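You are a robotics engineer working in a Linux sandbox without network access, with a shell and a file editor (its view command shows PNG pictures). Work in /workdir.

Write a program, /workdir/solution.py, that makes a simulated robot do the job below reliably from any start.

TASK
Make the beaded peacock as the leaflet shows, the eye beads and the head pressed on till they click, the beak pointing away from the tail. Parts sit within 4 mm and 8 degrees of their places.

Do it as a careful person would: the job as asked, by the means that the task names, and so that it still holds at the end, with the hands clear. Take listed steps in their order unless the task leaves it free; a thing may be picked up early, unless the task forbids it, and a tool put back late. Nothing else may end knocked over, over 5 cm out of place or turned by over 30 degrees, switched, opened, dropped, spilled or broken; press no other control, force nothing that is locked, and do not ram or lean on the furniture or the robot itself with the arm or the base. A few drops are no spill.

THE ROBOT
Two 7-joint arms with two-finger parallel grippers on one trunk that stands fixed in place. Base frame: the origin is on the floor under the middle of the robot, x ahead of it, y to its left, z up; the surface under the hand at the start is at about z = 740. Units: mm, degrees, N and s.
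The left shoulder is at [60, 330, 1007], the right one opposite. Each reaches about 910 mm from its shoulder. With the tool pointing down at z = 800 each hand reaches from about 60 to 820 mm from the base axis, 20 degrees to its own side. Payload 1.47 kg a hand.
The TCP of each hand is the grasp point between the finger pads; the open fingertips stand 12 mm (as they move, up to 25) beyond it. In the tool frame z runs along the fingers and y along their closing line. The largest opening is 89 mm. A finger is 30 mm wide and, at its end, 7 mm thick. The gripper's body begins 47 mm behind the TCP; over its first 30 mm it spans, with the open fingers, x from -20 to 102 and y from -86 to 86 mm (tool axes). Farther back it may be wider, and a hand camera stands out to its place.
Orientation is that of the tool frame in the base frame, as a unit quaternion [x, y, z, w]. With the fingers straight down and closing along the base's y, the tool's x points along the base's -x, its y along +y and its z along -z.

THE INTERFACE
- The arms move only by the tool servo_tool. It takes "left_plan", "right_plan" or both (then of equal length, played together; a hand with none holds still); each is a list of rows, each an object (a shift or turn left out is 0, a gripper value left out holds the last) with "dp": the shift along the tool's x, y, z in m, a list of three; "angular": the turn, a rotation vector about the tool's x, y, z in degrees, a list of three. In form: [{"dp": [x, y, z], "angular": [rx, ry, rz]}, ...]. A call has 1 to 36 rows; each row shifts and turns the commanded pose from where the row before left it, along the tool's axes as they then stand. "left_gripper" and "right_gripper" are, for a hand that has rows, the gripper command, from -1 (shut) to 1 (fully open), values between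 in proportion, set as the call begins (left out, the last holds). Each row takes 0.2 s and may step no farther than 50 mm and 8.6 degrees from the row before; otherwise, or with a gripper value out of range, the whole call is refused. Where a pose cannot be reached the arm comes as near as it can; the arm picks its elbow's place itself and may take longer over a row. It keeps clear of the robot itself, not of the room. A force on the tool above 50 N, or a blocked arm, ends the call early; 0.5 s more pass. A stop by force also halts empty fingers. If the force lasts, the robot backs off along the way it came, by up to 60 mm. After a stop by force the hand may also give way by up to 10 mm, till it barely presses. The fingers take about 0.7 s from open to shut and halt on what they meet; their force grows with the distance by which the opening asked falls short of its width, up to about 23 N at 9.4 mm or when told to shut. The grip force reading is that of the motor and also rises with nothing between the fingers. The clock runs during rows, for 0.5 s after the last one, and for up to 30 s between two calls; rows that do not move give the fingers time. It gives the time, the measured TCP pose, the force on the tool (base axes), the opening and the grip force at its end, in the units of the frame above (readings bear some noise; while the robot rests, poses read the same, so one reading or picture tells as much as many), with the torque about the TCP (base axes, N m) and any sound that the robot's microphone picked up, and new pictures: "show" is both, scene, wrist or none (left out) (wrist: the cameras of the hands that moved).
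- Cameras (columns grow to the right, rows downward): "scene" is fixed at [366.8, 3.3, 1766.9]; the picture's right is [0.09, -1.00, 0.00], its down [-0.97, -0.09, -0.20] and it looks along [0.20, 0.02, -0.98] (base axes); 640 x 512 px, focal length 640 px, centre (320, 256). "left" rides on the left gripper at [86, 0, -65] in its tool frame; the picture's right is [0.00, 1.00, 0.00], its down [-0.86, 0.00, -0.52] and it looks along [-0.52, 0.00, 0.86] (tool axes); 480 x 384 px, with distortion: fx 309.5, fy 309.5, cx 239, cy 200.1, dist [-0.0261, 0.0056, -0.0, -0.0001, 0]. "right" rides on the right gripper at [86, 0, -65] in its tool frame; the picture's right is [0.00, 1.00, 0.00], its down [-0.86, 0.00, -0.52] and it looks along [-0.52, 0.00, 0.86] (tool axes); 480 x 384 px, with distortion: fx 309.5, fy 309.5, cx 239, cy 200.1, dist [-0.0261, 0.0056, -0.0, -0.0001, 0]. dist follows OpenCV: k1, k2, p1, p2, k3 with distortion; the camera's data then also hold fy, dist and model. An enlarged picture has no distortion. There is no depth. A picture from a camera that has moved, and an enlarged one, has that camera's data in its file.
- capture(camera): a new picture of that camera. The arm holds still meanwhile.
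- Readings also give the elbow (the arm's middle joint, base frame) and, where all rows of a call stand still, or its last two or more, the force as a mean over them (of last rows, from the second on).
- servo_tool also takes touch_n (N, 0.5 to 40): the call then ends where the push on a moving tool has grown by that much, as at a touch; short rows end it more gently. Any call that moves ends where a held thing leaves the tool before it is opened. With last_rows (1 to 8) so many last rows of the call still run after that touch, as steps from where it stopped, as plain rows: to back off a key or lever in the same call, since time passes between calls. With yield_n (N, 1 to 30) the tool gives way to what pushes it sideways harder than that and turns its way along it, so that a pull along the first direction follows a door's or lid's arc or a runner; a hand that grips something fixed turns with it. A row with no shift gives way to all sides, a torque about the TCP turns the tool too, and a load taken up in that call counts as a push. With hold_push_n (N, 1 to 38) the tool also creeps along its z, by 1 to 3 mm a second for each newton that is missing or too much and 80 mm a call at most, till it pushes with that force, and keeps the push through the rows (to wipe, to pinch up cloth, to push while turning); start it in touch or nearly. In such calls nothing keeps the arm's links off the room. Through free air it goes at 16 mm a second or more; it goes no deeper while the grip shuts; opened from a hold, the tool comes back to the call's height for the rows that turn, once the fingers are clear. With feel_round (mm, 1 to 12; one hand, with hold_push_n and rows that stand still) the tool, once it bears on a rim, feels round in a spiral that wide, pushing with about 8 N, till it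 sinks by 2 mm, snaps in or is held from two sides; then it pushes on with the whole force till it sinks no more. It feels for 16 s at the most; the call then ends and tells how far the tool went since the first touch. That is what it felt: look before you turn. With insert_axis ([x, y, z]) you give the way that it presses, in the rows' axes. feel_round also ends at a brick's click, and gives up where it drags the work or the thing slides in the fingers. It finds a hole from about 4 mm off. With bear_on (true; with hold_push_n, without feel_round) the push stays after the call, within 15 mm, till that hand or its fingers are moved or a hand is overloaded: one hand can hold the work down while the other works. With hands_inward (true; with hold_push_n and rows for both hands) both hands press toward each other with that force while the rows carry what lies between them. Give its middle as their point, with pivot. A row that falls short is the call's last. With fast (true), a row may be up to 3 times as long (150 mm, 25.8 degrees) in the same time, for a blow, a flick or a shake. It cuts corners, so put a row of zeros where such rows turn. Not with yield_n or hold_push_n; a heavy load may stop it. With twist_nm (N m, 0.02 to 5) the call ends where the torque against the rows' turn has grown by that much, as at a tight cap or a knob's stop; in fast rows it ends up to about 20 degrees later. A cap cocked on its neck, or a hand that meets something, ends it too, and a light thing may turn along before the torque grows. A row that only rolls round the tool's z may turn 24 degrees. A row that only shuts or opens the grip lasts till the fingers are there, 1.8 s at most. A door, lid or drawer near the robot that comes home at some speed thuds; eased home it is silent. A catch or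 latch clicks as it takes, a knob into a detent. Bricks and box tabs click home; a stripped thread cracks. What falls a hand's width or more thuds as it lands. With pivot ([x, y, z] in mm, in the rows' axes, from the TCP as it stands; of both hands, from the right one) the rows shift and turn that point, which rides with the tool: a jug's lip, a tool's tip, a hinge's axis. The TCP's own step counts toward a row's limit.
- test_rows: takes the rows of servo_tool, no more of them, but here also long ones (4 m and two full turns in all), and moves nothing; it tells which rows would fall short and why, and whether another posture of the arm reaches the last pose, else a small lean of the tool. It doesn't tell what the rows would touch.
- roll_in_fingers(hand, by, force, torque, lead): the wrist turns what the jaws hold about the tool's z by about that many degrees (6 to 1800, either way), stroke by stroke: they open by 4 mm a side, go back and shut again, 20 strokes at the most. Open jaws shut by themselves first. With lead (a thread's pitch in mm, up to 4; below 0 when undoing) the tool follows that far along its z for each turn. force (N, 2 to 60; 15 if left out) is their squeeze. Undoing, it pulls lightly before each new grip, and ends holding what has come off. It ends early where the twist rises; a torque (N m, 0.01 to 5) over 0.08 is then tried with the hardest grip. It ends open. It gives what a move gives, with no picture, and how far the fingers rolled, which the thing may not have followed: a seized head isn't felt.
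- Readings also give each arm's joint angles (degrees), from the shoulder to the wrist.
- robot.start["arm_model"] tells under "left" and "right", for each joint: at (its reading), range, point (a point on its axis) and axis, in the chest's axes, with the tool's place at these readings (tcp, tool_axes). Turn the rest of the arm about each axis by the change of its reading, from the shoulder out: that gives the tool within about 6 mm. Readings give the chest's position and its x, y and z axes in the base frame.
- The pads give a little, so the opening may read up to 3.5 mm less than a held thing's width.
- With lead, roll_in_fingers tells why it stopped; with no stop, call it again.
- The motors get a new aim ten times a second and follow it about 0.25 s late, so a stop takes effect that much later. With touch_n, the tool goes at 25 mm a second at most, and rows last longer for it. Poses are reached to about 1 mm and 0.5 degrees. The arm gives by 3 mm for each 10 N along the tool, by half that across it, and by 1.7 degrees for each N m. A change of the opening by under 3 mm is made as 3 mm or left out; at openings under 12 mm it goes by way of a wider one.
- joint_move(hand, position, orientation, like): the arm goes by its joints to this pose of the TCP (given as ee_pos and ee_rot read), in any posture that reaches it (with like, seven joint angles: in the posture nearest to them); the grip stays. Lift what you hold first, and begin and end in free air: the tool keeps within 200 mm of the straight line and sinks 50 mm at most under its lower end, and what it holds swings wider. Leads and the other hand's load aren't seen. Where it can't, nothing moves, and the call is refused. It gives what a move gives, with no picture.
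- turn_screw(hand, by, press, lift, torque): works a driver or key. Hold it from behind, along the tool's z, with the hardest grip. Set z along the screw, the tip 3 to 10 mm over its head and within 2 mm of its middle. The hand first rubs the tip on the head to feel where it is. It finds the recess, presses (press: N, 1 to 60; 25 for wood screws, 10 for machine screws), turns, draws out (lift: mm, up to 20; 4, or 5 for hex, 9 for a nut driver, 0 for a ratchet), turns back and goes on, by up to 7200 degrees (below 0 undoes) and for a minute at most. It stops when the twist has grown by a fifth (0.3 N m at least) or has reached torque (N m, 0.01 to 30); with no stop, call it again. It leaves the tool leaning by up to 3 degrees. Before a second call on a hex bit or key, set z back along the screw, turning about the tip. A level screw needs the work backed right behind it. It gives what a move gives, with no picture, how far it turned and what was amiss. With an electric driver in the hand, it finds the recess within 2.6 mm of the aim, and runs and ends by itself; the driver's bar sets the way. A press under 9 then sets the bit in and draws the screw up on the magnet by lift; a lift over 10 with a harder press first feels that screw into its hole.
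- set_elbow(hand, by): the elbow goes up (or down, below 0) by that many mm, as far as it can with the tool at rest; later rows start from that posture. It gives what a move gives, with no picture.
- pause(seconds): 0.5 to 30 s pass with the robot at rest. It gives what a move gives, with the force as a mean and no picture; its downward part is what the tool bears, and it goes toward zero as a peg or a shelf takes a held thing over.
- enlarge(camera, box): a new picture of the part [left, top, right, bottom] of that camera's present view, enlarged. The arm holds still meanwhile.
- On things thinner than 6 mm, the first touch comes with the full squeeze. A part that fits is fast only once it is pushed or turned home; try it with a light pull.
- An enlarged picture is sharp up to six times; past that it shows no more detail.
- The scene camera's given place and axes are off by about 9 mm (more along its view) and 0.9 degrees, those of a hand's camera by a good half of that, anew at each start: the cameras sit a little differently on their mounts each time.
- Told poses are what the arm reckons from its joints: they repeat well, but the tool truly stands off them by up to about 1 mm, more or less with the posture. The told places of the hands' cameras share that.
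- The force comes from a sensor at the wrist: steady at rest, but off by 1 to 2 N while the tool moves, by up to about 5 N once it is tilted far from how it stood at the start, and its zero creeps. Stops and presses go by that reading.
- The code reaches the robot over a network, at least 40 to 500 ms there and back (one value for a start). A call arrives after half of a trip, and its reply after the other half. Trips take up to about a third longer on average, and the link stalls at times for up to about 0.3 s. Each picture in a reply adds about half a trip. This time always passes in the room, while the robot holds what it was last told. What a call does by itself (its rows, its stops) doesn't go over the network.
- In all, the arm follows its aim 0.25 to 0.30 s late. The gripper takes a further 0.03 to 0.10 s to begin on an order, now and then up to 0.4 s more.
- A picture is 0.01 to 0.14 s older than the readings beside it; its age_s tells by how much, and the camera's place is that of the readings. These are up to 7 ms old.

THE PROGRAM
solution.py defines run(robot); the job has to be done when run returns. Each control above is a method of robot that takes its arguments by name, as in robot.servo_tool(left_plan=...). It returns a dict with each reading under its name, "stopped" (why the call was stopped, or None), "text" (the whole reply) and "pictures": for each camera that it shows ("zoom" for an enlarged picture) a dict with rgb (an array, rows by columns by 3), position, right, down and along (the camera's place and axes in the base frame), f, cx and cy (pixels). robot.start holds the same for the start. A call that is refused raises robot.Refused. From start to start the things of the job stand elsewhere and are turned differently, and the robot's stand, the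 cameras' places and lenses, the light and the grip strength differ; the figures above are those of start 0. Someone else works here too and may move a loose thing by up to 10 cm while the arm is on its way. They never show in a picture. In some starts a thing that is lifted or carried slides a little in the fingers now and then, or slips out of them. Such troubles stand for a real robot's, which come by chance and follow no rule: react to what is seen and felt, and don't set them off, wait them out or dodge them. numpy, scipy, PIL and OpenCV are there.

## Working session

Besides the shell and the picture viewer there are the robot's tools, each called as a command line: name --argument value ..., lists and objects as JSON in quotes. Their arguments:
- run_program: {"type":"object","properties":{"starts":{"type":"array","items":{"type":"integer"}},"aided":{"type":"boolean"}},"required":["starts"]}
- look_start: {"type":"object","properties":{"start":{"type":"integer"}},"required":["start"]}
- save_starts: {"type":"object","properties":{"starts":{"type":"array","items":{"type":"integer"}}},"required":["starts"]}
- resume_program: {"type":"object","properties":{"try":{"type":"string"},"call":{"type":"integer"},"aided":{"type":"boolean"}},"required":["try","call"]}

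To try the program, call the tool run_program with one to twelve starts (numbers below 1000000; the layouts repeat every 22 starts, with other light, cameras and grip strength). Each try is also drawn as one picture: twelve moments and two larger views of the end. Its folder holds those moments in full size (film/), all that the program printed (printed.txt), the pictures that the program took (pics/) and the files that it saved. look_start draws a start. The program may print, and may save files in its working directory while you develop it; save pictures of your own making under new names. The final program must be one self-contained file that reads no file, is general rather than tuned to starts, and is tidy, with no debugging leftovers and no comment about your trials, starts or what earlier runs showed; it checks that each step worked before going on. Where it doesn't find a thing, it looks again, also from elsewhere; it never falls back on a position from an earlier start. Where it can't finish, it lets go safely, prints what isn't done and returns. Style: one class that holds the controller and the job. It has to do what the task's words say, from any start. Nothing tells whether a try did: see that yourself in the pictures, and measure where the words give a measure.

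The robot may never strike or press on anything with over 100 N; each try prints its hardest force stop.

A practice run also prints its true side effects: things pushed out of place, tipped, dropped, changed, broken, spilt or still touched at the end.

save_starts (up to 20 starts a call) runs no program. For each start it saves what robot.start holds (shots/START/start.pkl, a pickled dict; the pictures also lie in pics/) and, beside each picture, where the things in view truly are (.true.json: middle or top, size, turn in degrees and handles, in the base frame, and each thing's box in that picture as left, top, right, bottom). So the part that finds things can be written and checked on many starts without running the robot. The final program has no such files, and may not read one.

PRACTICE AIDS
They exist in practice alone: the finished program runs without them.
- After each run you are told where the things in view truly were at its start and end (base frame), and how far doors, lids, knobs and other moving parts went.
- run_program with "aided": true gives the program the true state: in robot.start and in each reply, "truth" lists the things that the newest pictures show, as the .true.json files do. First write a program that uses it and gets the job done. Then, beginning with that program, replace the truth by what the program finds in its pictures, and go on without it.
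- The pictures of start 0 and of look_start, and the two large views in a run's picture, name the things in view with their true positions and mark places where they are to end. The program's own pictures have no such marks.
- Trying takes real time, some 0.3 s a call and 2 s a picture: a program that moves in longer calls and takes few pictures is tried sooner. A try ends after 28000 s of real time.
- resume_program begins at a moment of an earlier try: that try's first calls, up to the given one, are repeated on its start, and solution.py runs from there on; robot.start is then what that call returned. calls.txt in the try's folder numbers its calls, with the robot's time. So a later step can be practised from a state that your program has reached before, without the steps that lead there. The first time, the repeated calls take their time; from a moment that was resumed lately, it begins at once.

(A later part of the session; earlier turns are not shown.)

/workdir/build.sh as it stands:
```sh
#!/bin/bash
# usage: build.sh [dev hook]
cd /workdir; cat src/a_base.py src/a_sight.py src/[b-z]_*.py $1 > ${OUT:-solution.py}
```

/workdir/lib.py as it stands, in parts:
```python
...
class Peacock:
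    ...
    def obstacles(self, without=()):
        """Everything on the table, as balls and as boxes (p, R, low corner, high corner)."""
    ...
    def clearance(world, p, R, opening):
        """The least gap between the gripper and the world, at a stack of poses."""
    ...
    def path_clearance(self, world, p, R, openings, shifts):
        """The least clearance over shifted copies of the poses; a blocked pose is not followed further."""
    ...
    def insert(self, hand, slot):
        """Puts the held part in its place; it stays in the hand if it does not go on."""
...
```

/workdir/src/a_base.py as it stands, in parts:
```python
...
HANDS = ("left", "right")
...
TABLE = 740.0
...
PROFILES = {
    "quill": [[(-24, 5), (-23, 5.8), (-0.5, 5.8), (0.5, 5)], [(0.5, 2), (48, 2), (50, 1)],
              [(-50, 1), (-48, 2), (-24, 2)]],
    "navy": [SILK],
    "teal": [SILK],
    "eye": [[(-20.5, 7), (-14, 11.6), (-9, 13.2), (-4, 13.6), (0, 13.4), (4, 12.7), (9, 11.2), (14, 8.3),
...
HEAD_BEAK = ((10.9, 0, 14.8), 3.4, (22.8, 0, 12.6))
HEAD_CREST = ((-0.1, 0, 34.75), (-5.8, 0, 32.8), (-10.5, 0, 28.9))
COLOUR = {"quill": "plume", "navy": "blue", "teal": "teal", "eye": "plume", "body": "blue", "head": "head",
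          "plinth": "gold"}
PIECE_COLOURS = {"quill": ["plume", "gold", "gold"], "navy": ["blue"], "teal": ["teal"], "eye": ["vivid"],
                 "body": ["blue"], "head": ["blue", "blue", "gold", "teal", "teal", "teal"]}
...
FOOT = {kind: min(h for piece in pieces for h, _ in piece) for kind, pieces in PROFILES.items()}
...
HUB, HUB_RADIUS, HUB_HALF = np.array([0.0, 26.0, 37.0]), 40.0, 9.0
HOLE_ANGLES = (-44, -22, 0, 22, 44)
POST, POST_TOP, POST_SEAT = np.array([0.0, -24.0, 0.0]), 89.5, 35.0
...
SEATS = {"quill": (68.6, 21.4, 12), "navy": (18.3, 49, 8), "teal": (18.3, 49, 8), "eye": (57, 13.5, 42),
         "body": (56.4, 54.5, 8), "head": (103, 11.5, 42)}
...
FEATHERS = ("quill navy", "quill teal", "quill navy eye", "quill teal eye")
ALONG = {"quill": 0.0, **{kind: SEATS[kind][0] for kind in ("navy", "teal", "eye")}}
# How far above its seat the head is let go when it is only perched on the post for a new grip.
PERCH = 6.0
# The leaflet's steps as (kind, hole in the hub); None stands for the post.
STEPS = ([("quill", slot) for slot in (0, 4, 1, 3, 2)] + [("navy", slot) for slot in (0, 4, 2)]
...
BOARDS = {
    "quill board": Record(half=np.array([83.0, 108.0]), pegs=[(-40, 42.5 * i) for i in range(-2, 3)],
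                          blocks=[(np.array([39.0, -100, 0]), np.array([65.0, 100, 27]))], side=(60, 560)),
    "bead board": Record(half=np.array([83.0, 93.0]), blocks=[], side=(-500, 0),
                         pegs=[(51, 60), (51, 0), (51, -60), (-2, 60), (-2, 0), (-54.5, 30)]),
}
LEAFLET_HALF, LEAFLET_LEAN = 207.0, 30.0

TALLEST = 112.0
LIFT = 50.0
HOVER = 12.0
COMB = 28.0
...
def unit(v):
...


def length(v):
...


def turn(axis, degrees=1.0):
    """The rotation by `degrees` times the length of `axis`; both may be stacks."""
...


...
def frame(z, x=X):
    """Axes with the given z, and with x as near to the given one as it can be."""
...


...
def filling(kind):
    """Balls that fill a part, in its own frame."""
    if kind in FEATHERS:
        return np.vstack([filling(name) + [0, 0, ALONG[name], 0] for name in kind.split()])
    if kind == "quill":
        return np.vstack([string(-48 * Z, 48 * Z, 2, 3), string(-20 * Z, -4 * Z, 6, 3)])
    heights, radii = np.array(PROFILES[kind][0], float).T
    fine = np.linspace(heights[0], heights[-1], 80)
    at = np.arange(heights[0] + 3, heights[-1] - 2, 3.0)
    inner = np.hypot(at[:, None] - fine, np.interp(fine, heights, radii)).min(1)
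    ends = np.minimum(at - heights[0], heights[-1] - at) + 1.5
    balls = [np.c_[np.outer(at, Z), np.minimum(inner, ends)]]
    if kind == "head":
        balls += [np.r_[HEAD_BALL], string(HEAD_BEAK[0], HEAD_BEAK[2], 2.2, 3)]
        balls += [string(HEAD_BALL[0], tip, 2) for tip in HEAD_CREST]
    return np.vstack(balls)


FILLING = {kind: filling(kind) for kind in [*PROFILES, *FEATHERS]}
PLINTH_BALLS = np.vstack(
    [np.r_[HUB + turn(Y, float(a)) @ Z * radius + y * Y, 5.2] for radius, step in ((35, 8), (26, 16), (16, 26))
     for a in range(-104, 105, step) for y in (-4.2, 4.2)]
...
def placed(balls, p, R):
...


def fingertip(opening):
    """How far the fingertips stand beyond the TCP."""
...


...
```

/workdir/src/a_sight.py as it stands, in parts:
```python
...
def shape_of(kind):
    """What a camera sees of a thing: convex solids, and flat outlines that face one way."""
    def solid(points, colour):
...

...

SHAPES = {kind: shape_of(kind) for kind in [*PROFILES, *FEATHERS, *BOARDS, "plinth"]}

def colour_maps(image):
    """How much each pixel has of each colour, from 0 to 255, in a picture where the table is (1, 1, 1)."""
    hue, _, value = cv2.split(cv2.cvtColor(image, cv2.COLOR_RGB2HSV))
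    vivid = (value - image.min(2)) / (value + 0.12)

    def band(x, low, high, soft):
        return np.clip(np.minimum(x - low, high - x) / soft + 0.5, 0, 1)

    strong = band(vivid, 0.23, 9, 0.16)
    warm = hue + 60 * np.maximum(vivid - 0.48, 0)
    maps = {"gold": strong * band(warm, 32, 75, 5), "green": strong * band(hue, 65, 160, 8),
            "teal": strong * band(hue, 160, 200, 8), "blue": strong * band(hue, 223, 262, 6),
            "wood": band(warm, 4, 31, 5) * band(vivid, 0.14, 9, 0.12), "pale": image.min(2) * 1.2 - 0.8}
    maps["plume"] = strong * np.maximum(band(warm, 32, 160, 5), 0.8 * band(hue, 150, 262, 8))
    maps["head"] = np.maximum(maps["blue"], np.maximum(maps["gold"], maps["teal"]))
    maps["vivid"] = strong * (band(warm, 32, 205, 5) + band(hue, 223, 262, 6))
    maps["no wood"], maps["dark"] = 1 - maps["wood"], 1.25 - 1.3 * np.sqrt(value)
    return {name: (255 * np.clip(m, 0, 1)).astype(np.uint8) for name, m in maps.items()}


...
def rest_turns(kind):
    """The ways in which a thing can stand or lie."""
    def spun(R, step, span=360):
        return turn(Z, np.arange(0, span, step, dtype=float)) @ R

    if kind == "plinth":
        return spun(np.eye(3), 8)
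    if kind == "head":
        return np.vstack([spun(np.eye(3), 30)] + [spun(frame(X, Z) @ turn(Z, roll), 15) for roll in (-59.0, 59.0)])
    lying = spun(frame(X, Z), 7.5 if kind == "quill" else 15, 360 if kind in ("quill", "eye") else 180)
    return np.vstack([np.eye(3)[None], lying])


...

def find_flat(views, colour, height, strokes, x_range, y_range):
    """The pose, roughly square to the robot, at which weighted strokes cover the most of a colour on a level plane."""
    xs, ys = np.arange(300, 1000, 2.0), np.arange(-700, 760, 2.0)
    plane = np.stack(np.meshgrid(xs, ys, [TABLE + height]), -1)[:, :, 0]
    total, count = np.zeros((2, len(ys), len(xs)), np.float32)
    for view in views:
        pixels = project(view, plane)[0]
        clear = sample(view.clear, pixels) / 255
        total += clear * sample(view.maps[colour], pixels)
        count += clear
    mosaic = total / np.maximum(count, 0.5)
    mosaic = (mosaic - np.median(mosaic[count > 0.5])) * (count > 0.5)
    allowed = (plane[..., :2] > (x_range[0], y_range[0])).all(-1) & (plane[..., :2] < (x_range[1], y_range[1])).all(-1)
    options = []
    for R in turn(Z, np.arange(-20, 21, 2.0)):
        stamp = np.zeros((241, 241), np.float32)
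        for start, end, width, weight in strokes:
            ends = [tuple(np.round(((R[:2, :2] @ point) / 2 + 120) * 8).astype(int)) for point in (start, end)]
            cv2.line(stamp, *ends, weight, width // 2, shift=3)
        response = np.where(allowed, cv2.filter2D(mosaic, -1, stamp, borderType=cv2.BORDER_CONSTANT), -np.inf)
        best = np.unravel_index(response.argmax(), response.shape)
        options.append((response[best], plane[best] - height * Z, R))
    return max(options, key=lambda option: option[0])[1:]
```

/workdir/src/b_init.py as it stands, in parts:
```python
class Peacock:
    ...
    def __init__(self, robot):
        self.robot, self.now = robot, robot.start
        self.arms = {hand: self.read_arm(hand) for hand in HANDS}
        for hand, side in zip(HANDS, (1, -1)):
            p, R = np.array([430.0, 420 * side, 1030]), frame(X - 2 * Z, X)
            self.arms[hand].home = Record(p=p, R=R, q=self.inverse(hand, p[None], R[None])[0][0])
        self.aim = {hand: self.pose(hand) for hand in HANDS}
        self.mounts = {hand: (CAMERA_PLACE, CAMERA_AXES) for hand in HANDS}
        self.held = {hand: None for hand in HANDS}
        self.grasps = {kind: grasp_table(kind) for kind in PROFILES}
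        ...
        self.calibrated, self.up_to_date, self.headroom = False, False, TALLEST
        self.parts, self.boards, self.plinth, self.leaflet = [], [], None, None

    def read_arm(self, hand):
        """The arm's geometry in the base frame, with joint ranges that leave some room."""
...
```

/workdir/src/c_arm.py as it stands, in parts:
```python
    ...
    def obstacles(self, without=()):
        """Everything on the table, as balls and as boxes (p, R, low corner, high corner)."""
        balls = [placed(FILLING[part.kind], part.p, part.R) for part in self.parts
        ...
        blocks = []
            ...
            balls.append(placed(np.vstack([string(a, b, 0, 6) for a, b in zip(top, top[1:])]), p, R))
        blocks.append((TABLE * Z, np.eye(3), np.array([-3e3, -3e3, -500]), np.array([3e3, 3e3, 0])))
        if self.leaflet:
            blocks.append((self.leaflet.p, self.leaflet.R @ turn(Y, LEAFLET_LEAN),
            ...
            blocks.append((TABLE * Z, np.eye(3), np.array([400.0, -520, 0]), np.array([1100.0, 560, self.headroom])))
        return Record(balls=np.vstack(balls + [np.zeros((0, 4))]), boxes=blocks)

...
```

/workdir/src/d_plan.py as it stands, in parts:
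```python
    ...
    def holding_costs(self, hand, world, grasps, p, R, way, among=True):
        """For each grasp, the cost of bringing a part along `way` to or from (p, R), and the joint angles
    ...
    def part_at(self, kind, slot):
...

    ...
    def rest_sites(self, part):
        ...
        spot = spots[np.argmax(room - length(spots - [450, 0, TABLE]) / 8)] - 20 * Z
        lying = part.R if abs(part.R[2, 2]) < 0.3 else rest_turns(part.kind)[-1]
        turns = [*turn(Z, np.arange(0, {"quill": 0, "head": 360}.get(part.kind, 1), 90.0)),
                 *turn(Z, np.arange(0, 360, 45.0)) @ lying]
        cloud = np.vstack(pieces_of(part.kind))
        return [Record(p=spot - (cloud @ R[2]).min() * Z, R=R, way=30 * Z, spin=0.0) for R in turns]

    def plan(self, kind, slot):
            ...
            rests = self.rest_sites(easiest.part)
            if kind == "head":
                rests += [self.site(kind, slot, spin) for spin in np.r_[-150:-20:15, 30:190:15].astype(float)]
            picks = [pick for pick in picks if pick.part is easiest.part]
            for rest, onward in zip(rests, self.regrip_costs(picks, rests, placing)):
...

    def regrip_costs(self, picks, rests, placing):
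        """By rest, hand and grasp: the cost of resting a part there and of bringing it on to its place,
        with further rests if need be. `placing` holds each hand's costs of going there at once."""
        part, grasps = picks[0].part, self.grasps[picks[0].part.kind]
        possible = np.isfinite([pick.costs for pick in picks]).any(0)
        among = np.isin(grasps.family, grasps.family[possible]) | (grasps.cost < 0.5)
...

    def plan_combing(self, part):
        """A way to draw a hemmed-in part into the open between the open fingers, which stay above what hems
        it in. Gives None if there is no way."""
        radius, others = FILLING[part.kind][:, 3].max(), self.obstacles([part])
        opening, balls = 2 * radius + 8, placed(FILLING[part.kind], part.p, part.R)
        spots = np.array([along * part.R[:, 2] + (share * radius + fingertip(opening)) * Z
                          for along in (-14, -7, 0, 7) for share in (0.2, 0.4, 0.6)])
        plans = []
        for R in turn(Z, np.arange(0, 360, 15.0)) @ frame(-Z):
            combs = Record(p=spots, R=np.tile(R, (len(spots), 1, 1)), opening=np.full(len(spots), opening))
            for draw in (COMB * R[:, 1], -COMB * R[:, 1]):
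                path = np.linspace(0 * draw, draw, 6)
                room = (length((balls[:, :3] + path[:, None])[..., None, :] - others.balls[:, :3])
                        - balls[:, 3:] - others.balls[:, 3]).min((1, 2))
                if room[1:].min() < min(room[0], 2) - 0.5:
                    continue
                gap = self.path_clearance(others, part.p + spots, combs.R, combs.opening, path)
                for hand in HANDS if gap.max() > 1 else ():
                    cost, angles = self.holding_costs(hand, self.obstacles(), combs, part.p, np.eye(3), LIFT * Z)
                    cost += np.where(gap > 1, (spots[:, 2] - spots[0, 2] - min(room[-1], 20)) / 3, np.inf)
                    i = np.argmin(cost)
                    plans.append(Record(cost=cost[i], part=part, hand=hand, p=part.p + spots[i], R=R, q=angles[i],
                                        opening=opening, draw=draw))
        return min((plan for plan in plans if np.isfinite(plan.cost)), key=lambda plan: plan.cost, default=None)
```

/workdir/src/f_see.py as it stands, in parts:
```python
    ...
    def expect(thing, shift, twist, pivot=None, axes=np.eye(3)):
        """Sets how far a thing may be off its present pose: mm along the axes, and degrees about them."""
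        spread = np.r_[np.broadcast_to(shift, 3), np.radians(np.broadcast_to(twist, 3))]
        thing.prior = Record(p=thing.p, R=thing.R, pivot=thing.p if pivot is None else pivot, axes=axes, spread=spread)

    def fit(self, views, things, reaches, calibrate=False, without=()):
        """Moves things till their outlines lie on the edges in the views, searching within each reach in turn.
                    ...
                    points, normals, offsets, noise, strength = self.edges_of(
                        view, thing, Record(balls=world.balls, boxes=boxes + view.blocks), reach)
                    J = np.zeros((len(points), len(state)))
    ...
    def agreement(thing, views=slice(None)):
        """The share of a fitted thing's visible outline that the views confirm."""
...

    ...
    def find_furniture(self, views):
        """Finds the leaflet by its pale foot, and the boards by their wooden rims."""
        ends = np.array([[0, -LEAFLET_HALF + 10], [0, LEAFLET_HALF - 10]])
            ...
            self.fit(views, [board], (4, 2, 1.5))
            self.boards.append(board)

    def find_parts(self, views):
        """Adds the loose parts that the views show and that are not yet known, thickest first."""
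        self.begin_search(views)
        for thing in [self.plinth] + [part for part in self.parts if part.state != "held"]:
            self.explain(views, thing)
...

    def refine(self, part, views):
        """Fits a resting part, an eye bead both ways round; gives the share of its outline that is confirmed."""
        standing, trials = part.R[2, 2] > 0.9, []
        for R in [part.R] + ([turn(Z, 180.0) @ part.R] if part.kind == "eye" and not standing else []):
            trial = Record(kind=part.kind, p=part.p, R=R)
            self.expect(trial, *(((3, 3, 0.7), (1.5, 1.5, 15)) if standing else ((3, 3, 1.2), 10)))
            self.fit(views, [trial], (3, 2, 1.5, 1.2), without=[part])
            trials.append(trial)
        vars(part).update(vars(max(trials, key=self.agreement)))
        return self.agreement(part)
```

View /workdir/v/s.png

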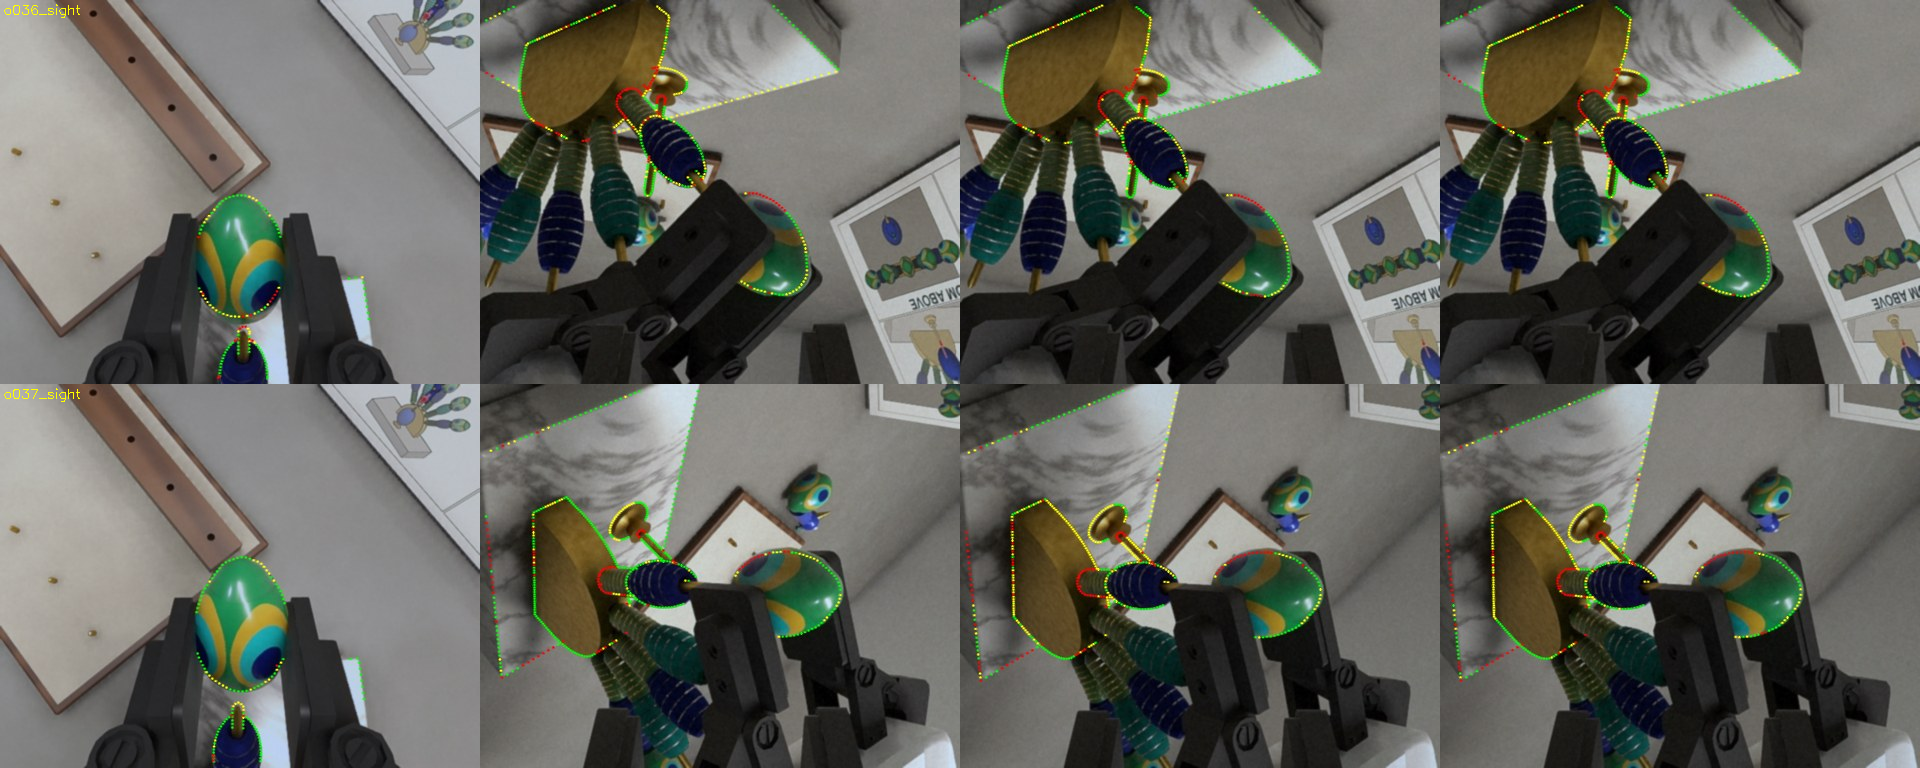

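View /workdir/v/s2.png

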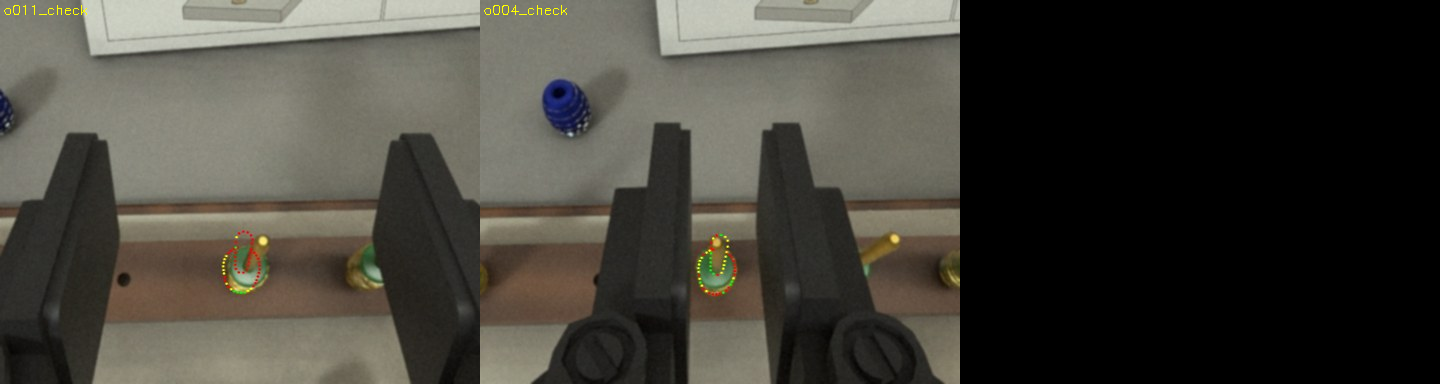

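```bash
cd /workdir
cp -r src src_019 && python3 - <<'E'
import re
def sub(f,a,b,n=1):
    s=open(f).read(); assert s.count(a)>=1,(f,a); assert n!=1 or s.count(a)==1,(f,a,s.count(a)); open(f,'w').write(s.replace(a,b))
f='src/a_base.py'
sub(f,'''# How far above its seat the head is let go when it is only perched on the post for a new grip.
PERCH = 6.0
''','')
sub(f,'''HEAD_CREST = ((-0.1, 0, 34.75), (-5.8, 0, 32.8), (-10.5, 0, 28.9))
''','''HEAD_CREST = ((-0.1, 0, 34.75), (-5.8, 0, 32.8), (-10.5, 0, 28.9))
# A lying head rests on its crest or on its beak; these are the beak's angles from straight up.
HEAD_ROLLS = (-116.0, -59.0, 59.0, 116.0)
''')
sub(f,'''LEAFLET_HALF, LEAFLET_LEAN = 207.0, 30.0
''','''LEAFLET_HALF, LEAFLET_LEAN = 207.0, 30.0
# The table stands in a corner of the room: where that lies from between the boards, and the nearest that it can be.
CORNER, NEAREST_CORNER = np.array([410.0, -685.0, 0]), np.array([940.0, -520.0, TABLE])
''')
sub(f,'''FILLING = {kind: filling(kind) for kind in [*PROFILES, *FEATHERS]}
''','''FILLING = {kind: filling(kind) for kind in [*PROFILES, *FEATHERS]}
FILLING["plinth body"] = FILLING["body"] + np.r_[POST + SEATS["body"][0] * Z, 0]
''')
f='src/a_sight.py'
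sub(f,'''    if kind in FEATHERS:
        return [solid(piece''','''    if kind == "plinth body":
        bead = shape_of("body")[0]
        return shape_of("plinth") + [solid(bead.points + POST + SEATS["body"][0] * Z, bead.colour)]
    if kind in FEATHERS:
        return [solid(piece''')
sub(f,'[*PROFILES, *FEATHERS, *BOARDS, "plinth"]','[*FILLING, *BOARDS, "plinth"]')
sub(f,'for roll in (-59.0, 59.0)])','for roll in HEAD_ROLLS])')
sub(f,'''            "teal": strong * band(hue, 160, 200, 8), "blue": strong * band(hue, 223, 262, 6),
''','''            "teal": strong * band(hue, 160, 200, 8), "blue": strong * band(hue, 223, 262, 6),
            "cloth": strong * band(hue, 200, 223, 6),
''')
sub(f,'''def find_flat(views, colour, height, strokes, x_range, y_range):
    """The pose, roughly square to the robot, at which weighted strokes cover the most of a colour on a level plane."""
    xs, ys''','''def chart(views, colour, height):
    """A grid on a level plane, and by how much each of its points has more of a colour than most."""
    xs, ys''')
sub(f,'''    mosaic = (mosaic - np.median(mosaic[count > 0.5])) * (count > 0.5)
''','''    return plane, (mosaic - np.median(mosaic[count > 0.5])) * (count > 0.5)


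def find_flat(views, colour, height, strokes, x_range, y_range):
    """The pose, roughly square to the robot, at which weighted strokes cover the most of a colour on a level plane."""
    plane, mosaic = chart(views, colour, height)
''')
f='src/b_init.py'
sub(f,'''        for hand, side in zip(HANDS, (1, -1)):
            p, R = np.array([430.0, 420 * side, 1030])''','''        for hand, y in zip(HANDS, (420, -360)):
            p, R = np.array([430.0, y, 1030])''')
sub(f,'''self.plinth, self.leaflet = [], [], None, None
''','''self.plinth, self.leaflet = [], [], None, None
        self.corner, self.cloth = NEAREST_CORNER, np.zeros((0, 4))
''')
f='src/c_arm.py'
sub(f,'''        """Everything on the table, as balls and as boxes (p, R, low corner, high corner)."""''','''        """The room and everything on the table, as balls and as boxes (p, R, low corner, high corner)."""''')
sub(f,'''        blocks.append((TABLE * Z, np.eye(3), np.array([-3e3, -3e3, -500]), np.array([3e3, 3e3, 0])))
''','''        far = np.full(3, 3e3)
        blocks += [(self.corner, np.eye(3), low, high)
                   for low, high in ((-far, far * (1 - Z)), (-far, far * (1 - Y)), (far * (X - 1), far))]
''')
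sub(f,'np.vstack(balls + [np.zeros((0, 4))])','np.vstack(balls + [self.cloth])')
E
grep -n "box\[3\]\[2\] < 50\|high\[2\] < 50" src/*.py
```

```text
src/a_sight.py:173:               for p, R, low, high in boxes if R[2, 2] > 0.99 and high[2] < 50]
src/f_see.py:58:            boxes = [box for box in world.boxes if box[3][2] < 50]
```

```bash
cd /workdir && cat > dev/ed.py <<'E'
def sub(f,a,b,n=1):
    f='/workdir/'+f;s=open(f).read(); assert s.count(a)>=1,(f,a); assert n!=1 or s.count(a)==1,(f,a,s.count(a)); open(f,'w').write(s.replace(a,b))
def method(f,name,new):
    "replace method `name` (with decorators) by text new ('' deletes)"
    import re
    f='/workdir/'+f;s=open(f).read()
    m=re.search(r'^(    @\w+\n)?    def %s\(.*?(?=^    @|^    def |^    # ----|^def |^\ndef |\Z)'%name,s,re.S|re.M);assert m,name
    tail=s[m.end():]
    open(f,'w').write(s[:m.start()]+(new.strip('\n')+'\n'+('\n' if tail else '') if new else '')+tail)
E
python3 - <<'E'
import sys;sys.path.insert(0,'dev')
from ed import *
f='src/d_plan.py'
method(f,'site','''
    def site(self, kind, slot):
        """Where a part belongs: its pose, the way that it comes from, and the mouth where it enters."""
        host, (seat, slide, limit) = self.plinth, SEATS[kind]
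        if slot is None:
            base, axis = host.p + host.R @ POST, host.R[:, 2]
        elif kind == "quill":
            base, axis = host.p + host.R @ HUB, host.R @ turn(Y, float(HOLE_ANGLES[slot])) @ Z
        else:
            host = self.part_at("quill", slot)
            base, axis = host.p, host.R[:, 2]
        return Record(p=base + seat * axis, R=frame(axis, -self.plinth.R[:, 1]), axis=axis, way=(slide + HOVER) * axis,
                      mouth=base + (seat + slide + FOOT[kind]) * axis, slide=slide, limit=limit)
''')
sub(f,'R=R, way=30 * Z, spin=0.0) for R in turns]','R=R, way=30 * Z) for R in turns]')
sub(f,'''        lying = part.R if abs(part.R[2, 2]) < 0.3 else rest_turns(part.kind)[-1]
        turns = [*turn(Z, np.arange(0, {"quill": 0, "head": 360}.get(part.kind, 1), 90.0)),
                 *turn(Z, np.arange(0, 360, 45.0)) @ lying]
''','''        lying = part.R if abs(part.R[2, 2]) < 0.3 else rest_turns(part.kind)[-1]
        upright = turn(Z, np.arange(0, 360, 60.0))[:{"quill": 0, "head": 6}.get(part.kind, 1)]
        turns = [*upright, *turn(Z, np.arange(0, 360, 45.0)) @ lying]
''')
sub(f,'''            if kind == "head":
                rests += [self.site(kind, slot, spin) for spin in np.r_[-150:-20:15, 30:190:15].astype(float)]
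''','')
sub(f,'''        with further rests if need be. `placing` holds each hand's costs of going there at once."""''','''        with further rests if need be. `placing` holds each hand's costs of going there at once.

        Only grasps that can pick the part up now, and the firm ones, are tried for setting it down."""''')
method(f,'plan_combing','''
    def plan_combing(self, part):
        """A way to draw a hemmed-in part into the open between the open fingers, which stay above what hems
        it in. Gives None if there is no way."""
        others, world = self.obstacles([part]), self.obstacles()
        balls, plans = placed(FILLING[part.kind], part.p, part.R), []
        near = others.balls[length(others.balls[:, :3] - part.p) < 160]

        def room(by):
            gaps = length((balls[:, :3] + by)[:, None] - near[:, :3]) - balls[:, 3:] - near[:, 3]
            return np.min(gaps, initial=30)

        for flat in turn(Z, np.arange(0, 360, 15.0)) @ frame(-Z):
            across = (balls[:, :3] - part.p) @ flat[:, 1]
            low, high = (across - balls[:, 3]).min(), (across + balls[:, 3]).max()
            draws = [size * COMB * flat[:, 1] for size in (1, -1, 1.7, -1.7)]
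            draws = [draw for draw in draws
                     if min(map(room, np.linspace(0 * draw, draw, 9)[1:])) > min(room(0), 2) - 0.5]
            opening = min(high - low, 2 * balls[:, 3].max() + 45) + 8
            for lean in (0.0, 30.0, -30.0, 55.0, -55.0) if draws else ():
                R = flat @ turn(Y, lean)
                tip = R @ (15.5 * np.sign(R[2, 0].round(3)) * -X + fingertip(opening) * Z)
                spots = np.array([(low + high) / 2 * flat[:, 1] + along * flat[:, 0] + share * balls[:, 3].max() * Z - tip
                                  for along in (-14, -7, 0, 7, 14) for share in (-0.2, 0.2, 0.4, 0.6)])
                combs = Record(p=spots, R=np.tile(R, (len(spots), 1, 1)), opening=np.full(len(spots), opening))
                for draw in draws:
                    gap = self.path_clearance(others, part.p + spots, combs.R, combs.opening, np.linspace(0, draw, 6))
                    bite = np.array([self.clearance(Record(balls=balls, boxes=others.boxes[-1:]), part.p + spots + way, combs.R,
                                                    opening) for way in (0 * draw, 12 * unit(draw))])
                    good = (gap > 1) & (bite[0] > 1) & (bite[1] < -1)
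                    if good.any():
                        price = (spots + tip)[:, 2] / 3 - room(draw) / 4 + length(draw) / 30 + abs(lean) / 20
                        plans.append(Record(combs=combs, costs=np.where(good, price, np.inf), draw=draw))
        best = Record(cost=np.inf)
        for plan in sorted(plans, key=lambda plan: plan.costs.min()):
            for hand in HANDS if plan.costs.min() < best.cost - 1 else ():
                costs, angles = self.holding_costs(hand, world, plan.combs, part.p, np.eye(3), LIFT * Z)
                i = np.argmin(costs + plan.costs)
                if costs[i] + plan.costs[i] < best.cost:
                    best = Record(cost=costs[i] + plan.costs[i], part=part, hand=hand, p=part.p + plan.combs.p[i],
                                  R=plan.combs.R[i], q=angles[i], opening=plan.combs.opening[i], draw=plan.draw)
        return best if np.isfinite(best.cost) else None
''')
f='src/f_see.py'
sub(f,'''        thing.prior = Record(p=thing.p, R=thing.R, pivot=thing.p if pivot is None else pivot, axes=axes, spread=spread)''',
'''        thing.prior = Record(p=thing.p, R=thing.R, pivot=thing.p if pivot is None else pivot, axes=axes, spread=spread,
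                             reach=1.5 + 2.5 * np.max(shift) + 0.9 * np.max(twist))''')
sub(f,'''Record(balls=world.balls, boxes=boxes + view.blocks), reach)''','''Record(balls=world.balls, boxes=boxes + view.blocks), min(reach, thing.prior.reach))''')
sub(f,'''        """Finds the leaflet by its pale foot, and the boards by their wooden rims."""''','''        """Finds the leaflet by its pale foot, the boards by their wooden rims, and the cloth by its colour."""''')
sub(f,'''            self.boards.append(board)
''','''            self.boards.append(board)
        self.corner = np.mean([board.p for board in self.boards], 0) * [1, 1, 0] + CORNER + TABLE * Z
        plane, cloth = chart(views, "cloth", 15)
        folds = plane[::10, ::10][cv2.blur(cloth, (15, 15))[::10, ::10] > 130]
        self.cloth = np.c_[folds, np.full(len(folds), 22)]
''')
method(f,'refine','''
    def refine(self, part, views):
        """Fits a resting part in each way that it can lie there; gives the share of its outline that is confirmed."""
        standing, turns, trials = part.R[2, 2] > 0.9, [part.R], []
        if part.kind == "head" and not standing:
            turns += [frame(part.R[:, 2], Z) @ turn(Z, roll) for roll in HEAD_ROLLS]
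        if part.kind in ("eye", "head", "quill") and not standing:
            turns += [turn(Z, 180.0) @ R for R in turns]
        for R in turns:
            trial = Record(kind=part.kind, p=part.p, R=R)
            lean = 3 if part.kind == "quill" else 1.5
            self.expect(trial, *(((3, 3, 0.7), (lean, lean, 15)) if standing else ((3, 3, 1.2), 10)))
            self.fit(views, [trial], (5, 3, 2, 1.5, 1.2), without=[part])
            trials.append(trial)
            if self.agreement(trial) > 0.8:
                break
        vars(part).update(vars(max(trials, key=self.agreement)))
        return self.agreement(part)
''')
E
grep -n "spin\|site.host\|clicks\|unit(site.way)" src/*.py dev/hook.py | cut -c1-150
```

```text
src/g_job.py:247:        return self.bring_camera(OTHER[hand], site.mouth + 5 * unit(site.way), (250, 320, 400), cost_of,
src/g_job.py:253:        site = self.site(part.kind, slot, part.spin)
src/g_job.py:254:        target = site.mouth + 5 * unit(site.way)
src/g_job.py:295:        `limit`, or something clicks. Gives how far short of p it stays."""
src/g_job.py:319:        (p, R), axis = self.seated_tool(hand, site), unit(site.way)
src/g_job.py:331:        if site.clicks or short > 2.5:
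src/g_job.py:332:            short = self.press(hand, p, axis, zero, site.limit, 6 * site.clicks)
src/g_job.py:334:        return "snap" in self.heard if site.clicks else short < max(site.slide - 12, 2.5)
src/g_job.py:341:        self.steer(hand, p + (self.pose(hand)[0] - p) @ unit(site.way) * unit(site.way), R, step=2)
src/g_job.py:346:        axis, spin, trials = site.R[:, 2], part.R[:, 0], []
src/g_job.py:349:            trial = Record(kind=part.kind, p=site.p + above * axis, R=frame(axis, spin))
src/g_job.py:365:        self.carry(hand, self.site(part.kind, slot, part.spin))
src/g_job.py:367:        site = self.site(part.kind, slot, part.spin)
src/g_job.py:374:            short = (self.carried(hand)[0] - site.p) @ unit(site.way)
src/g_job.py:375:            self.shift(hand, site.way - short * unit(site.way), step=8)
src/g_job.py:377:        if site.spin:
src/g_job.py:412:        plan.part.tries, plan.part.spin = 0, plan.rest.spin if plan.rest else 0.0
src/g_job.py:413:        if plan.rest and not plan.rest.spin:
dev/hook.py:68:        log('== plan', kind, slot, p.hand, 'cost %.1f' % p.cost, r1(p.part.p), 'up %.2f' % p.part.R[2, 2], 'slant %.0f h %.0f w %.1f gc
dev/hook.py:81:    part = s.held[hand]; site = s.site(part.kind, slot, part.spin); g0 = part.grip; h0 = site.host.p; pl = s.plinth.p
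dev/hook.py:83:    finally: log('sight', 'grip', r1(part.grip[0] - g0[0]), r1(turn_vector(part.grip[1] @ g0[1].T)), 'host', r1(site.host.p - h0), 'pli
```

```bash
cd /workdir && diff -rq src src_019; grep -n "def \|^    # ---" src/d_plan.py src/f_see.py | cut -c1-110; OUT=lib.py ./build.sh && python3 -c "import lib"
```

```text
Files src/a_base.py and src_019/a_base.py differ
Files src/a_sight.py and src_019/a_sight.py differ
Files src/b_init.py and src_019/b_init.py differ
Files src/c_arm.py and src_019/c_arm.py differ
Files src/d_plan.py and src_019/d_plan.py differ
Files src/f_see.py and src_019/f_see.py differ
src/d_plan.py:2:    # ---------------------------------------------------------------- planning
src/d_plan.py:4:    def holding_costs(self, hand, world, grasps, p, R, way, among=True):
src/d_plan.py:37:    def lift_of(part):
src/d_plan.py:41:    def picking_costs(self, hand, part, among=True):
src/d_plan.py:46:    def placing_costs(self, hand, part, site, among=True):
src/d_plan.py:54:    def part_at(self, kind, slot):
src/d_plan.py:57:    def site(self, kind, slot):
src/d_plan.py:70:    def rest_sites(self, part):
src/d_plan.py:83:    def plan(self, kind, slot):
src/d_plan.py:91:        def offer(pick, onward, rest=None):
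src/d_plan.py:114:    def regrip_costs(self, picks, rests, placing):
src/d_plan.py:134:    def plan_combing(self, part):
src/d_plan.py:141:        def room(by):
src/f_see.py:2:    # ---------------------------------------------------------------- seeing
src/f_see.py:4:    def look(self, hand, target=None, size=None):
src/f_see.py:20:    def develop(self, hand, picture, grippers):
src/f_see.py:35:    def expect(thing, shift, twist, pivot=None, axes=np.eye(3)):
src/f_see.py:41:    def fit(self, views, things, reaches, calibrate=False, without=()):
src/f_see.py:98:    def edges_of(view, thing, world, reach):
src/f_see.py:116:    def agreement(thing, views=slice(None)):
src/f_see.py:121:    def explain(views, thing):
src/f_see.py:130:    def begin_search(self, views):
src/f_see.py:141:    def find_plinth(self, views):
src/f_see.py:156:    def find_furniture(self, views):
src/f_see.py:178:    def find_parts(self, views):
src/f_see.py:204:    def missing(self):
src/f_see.py:207:    def refine(self, part, views):
```

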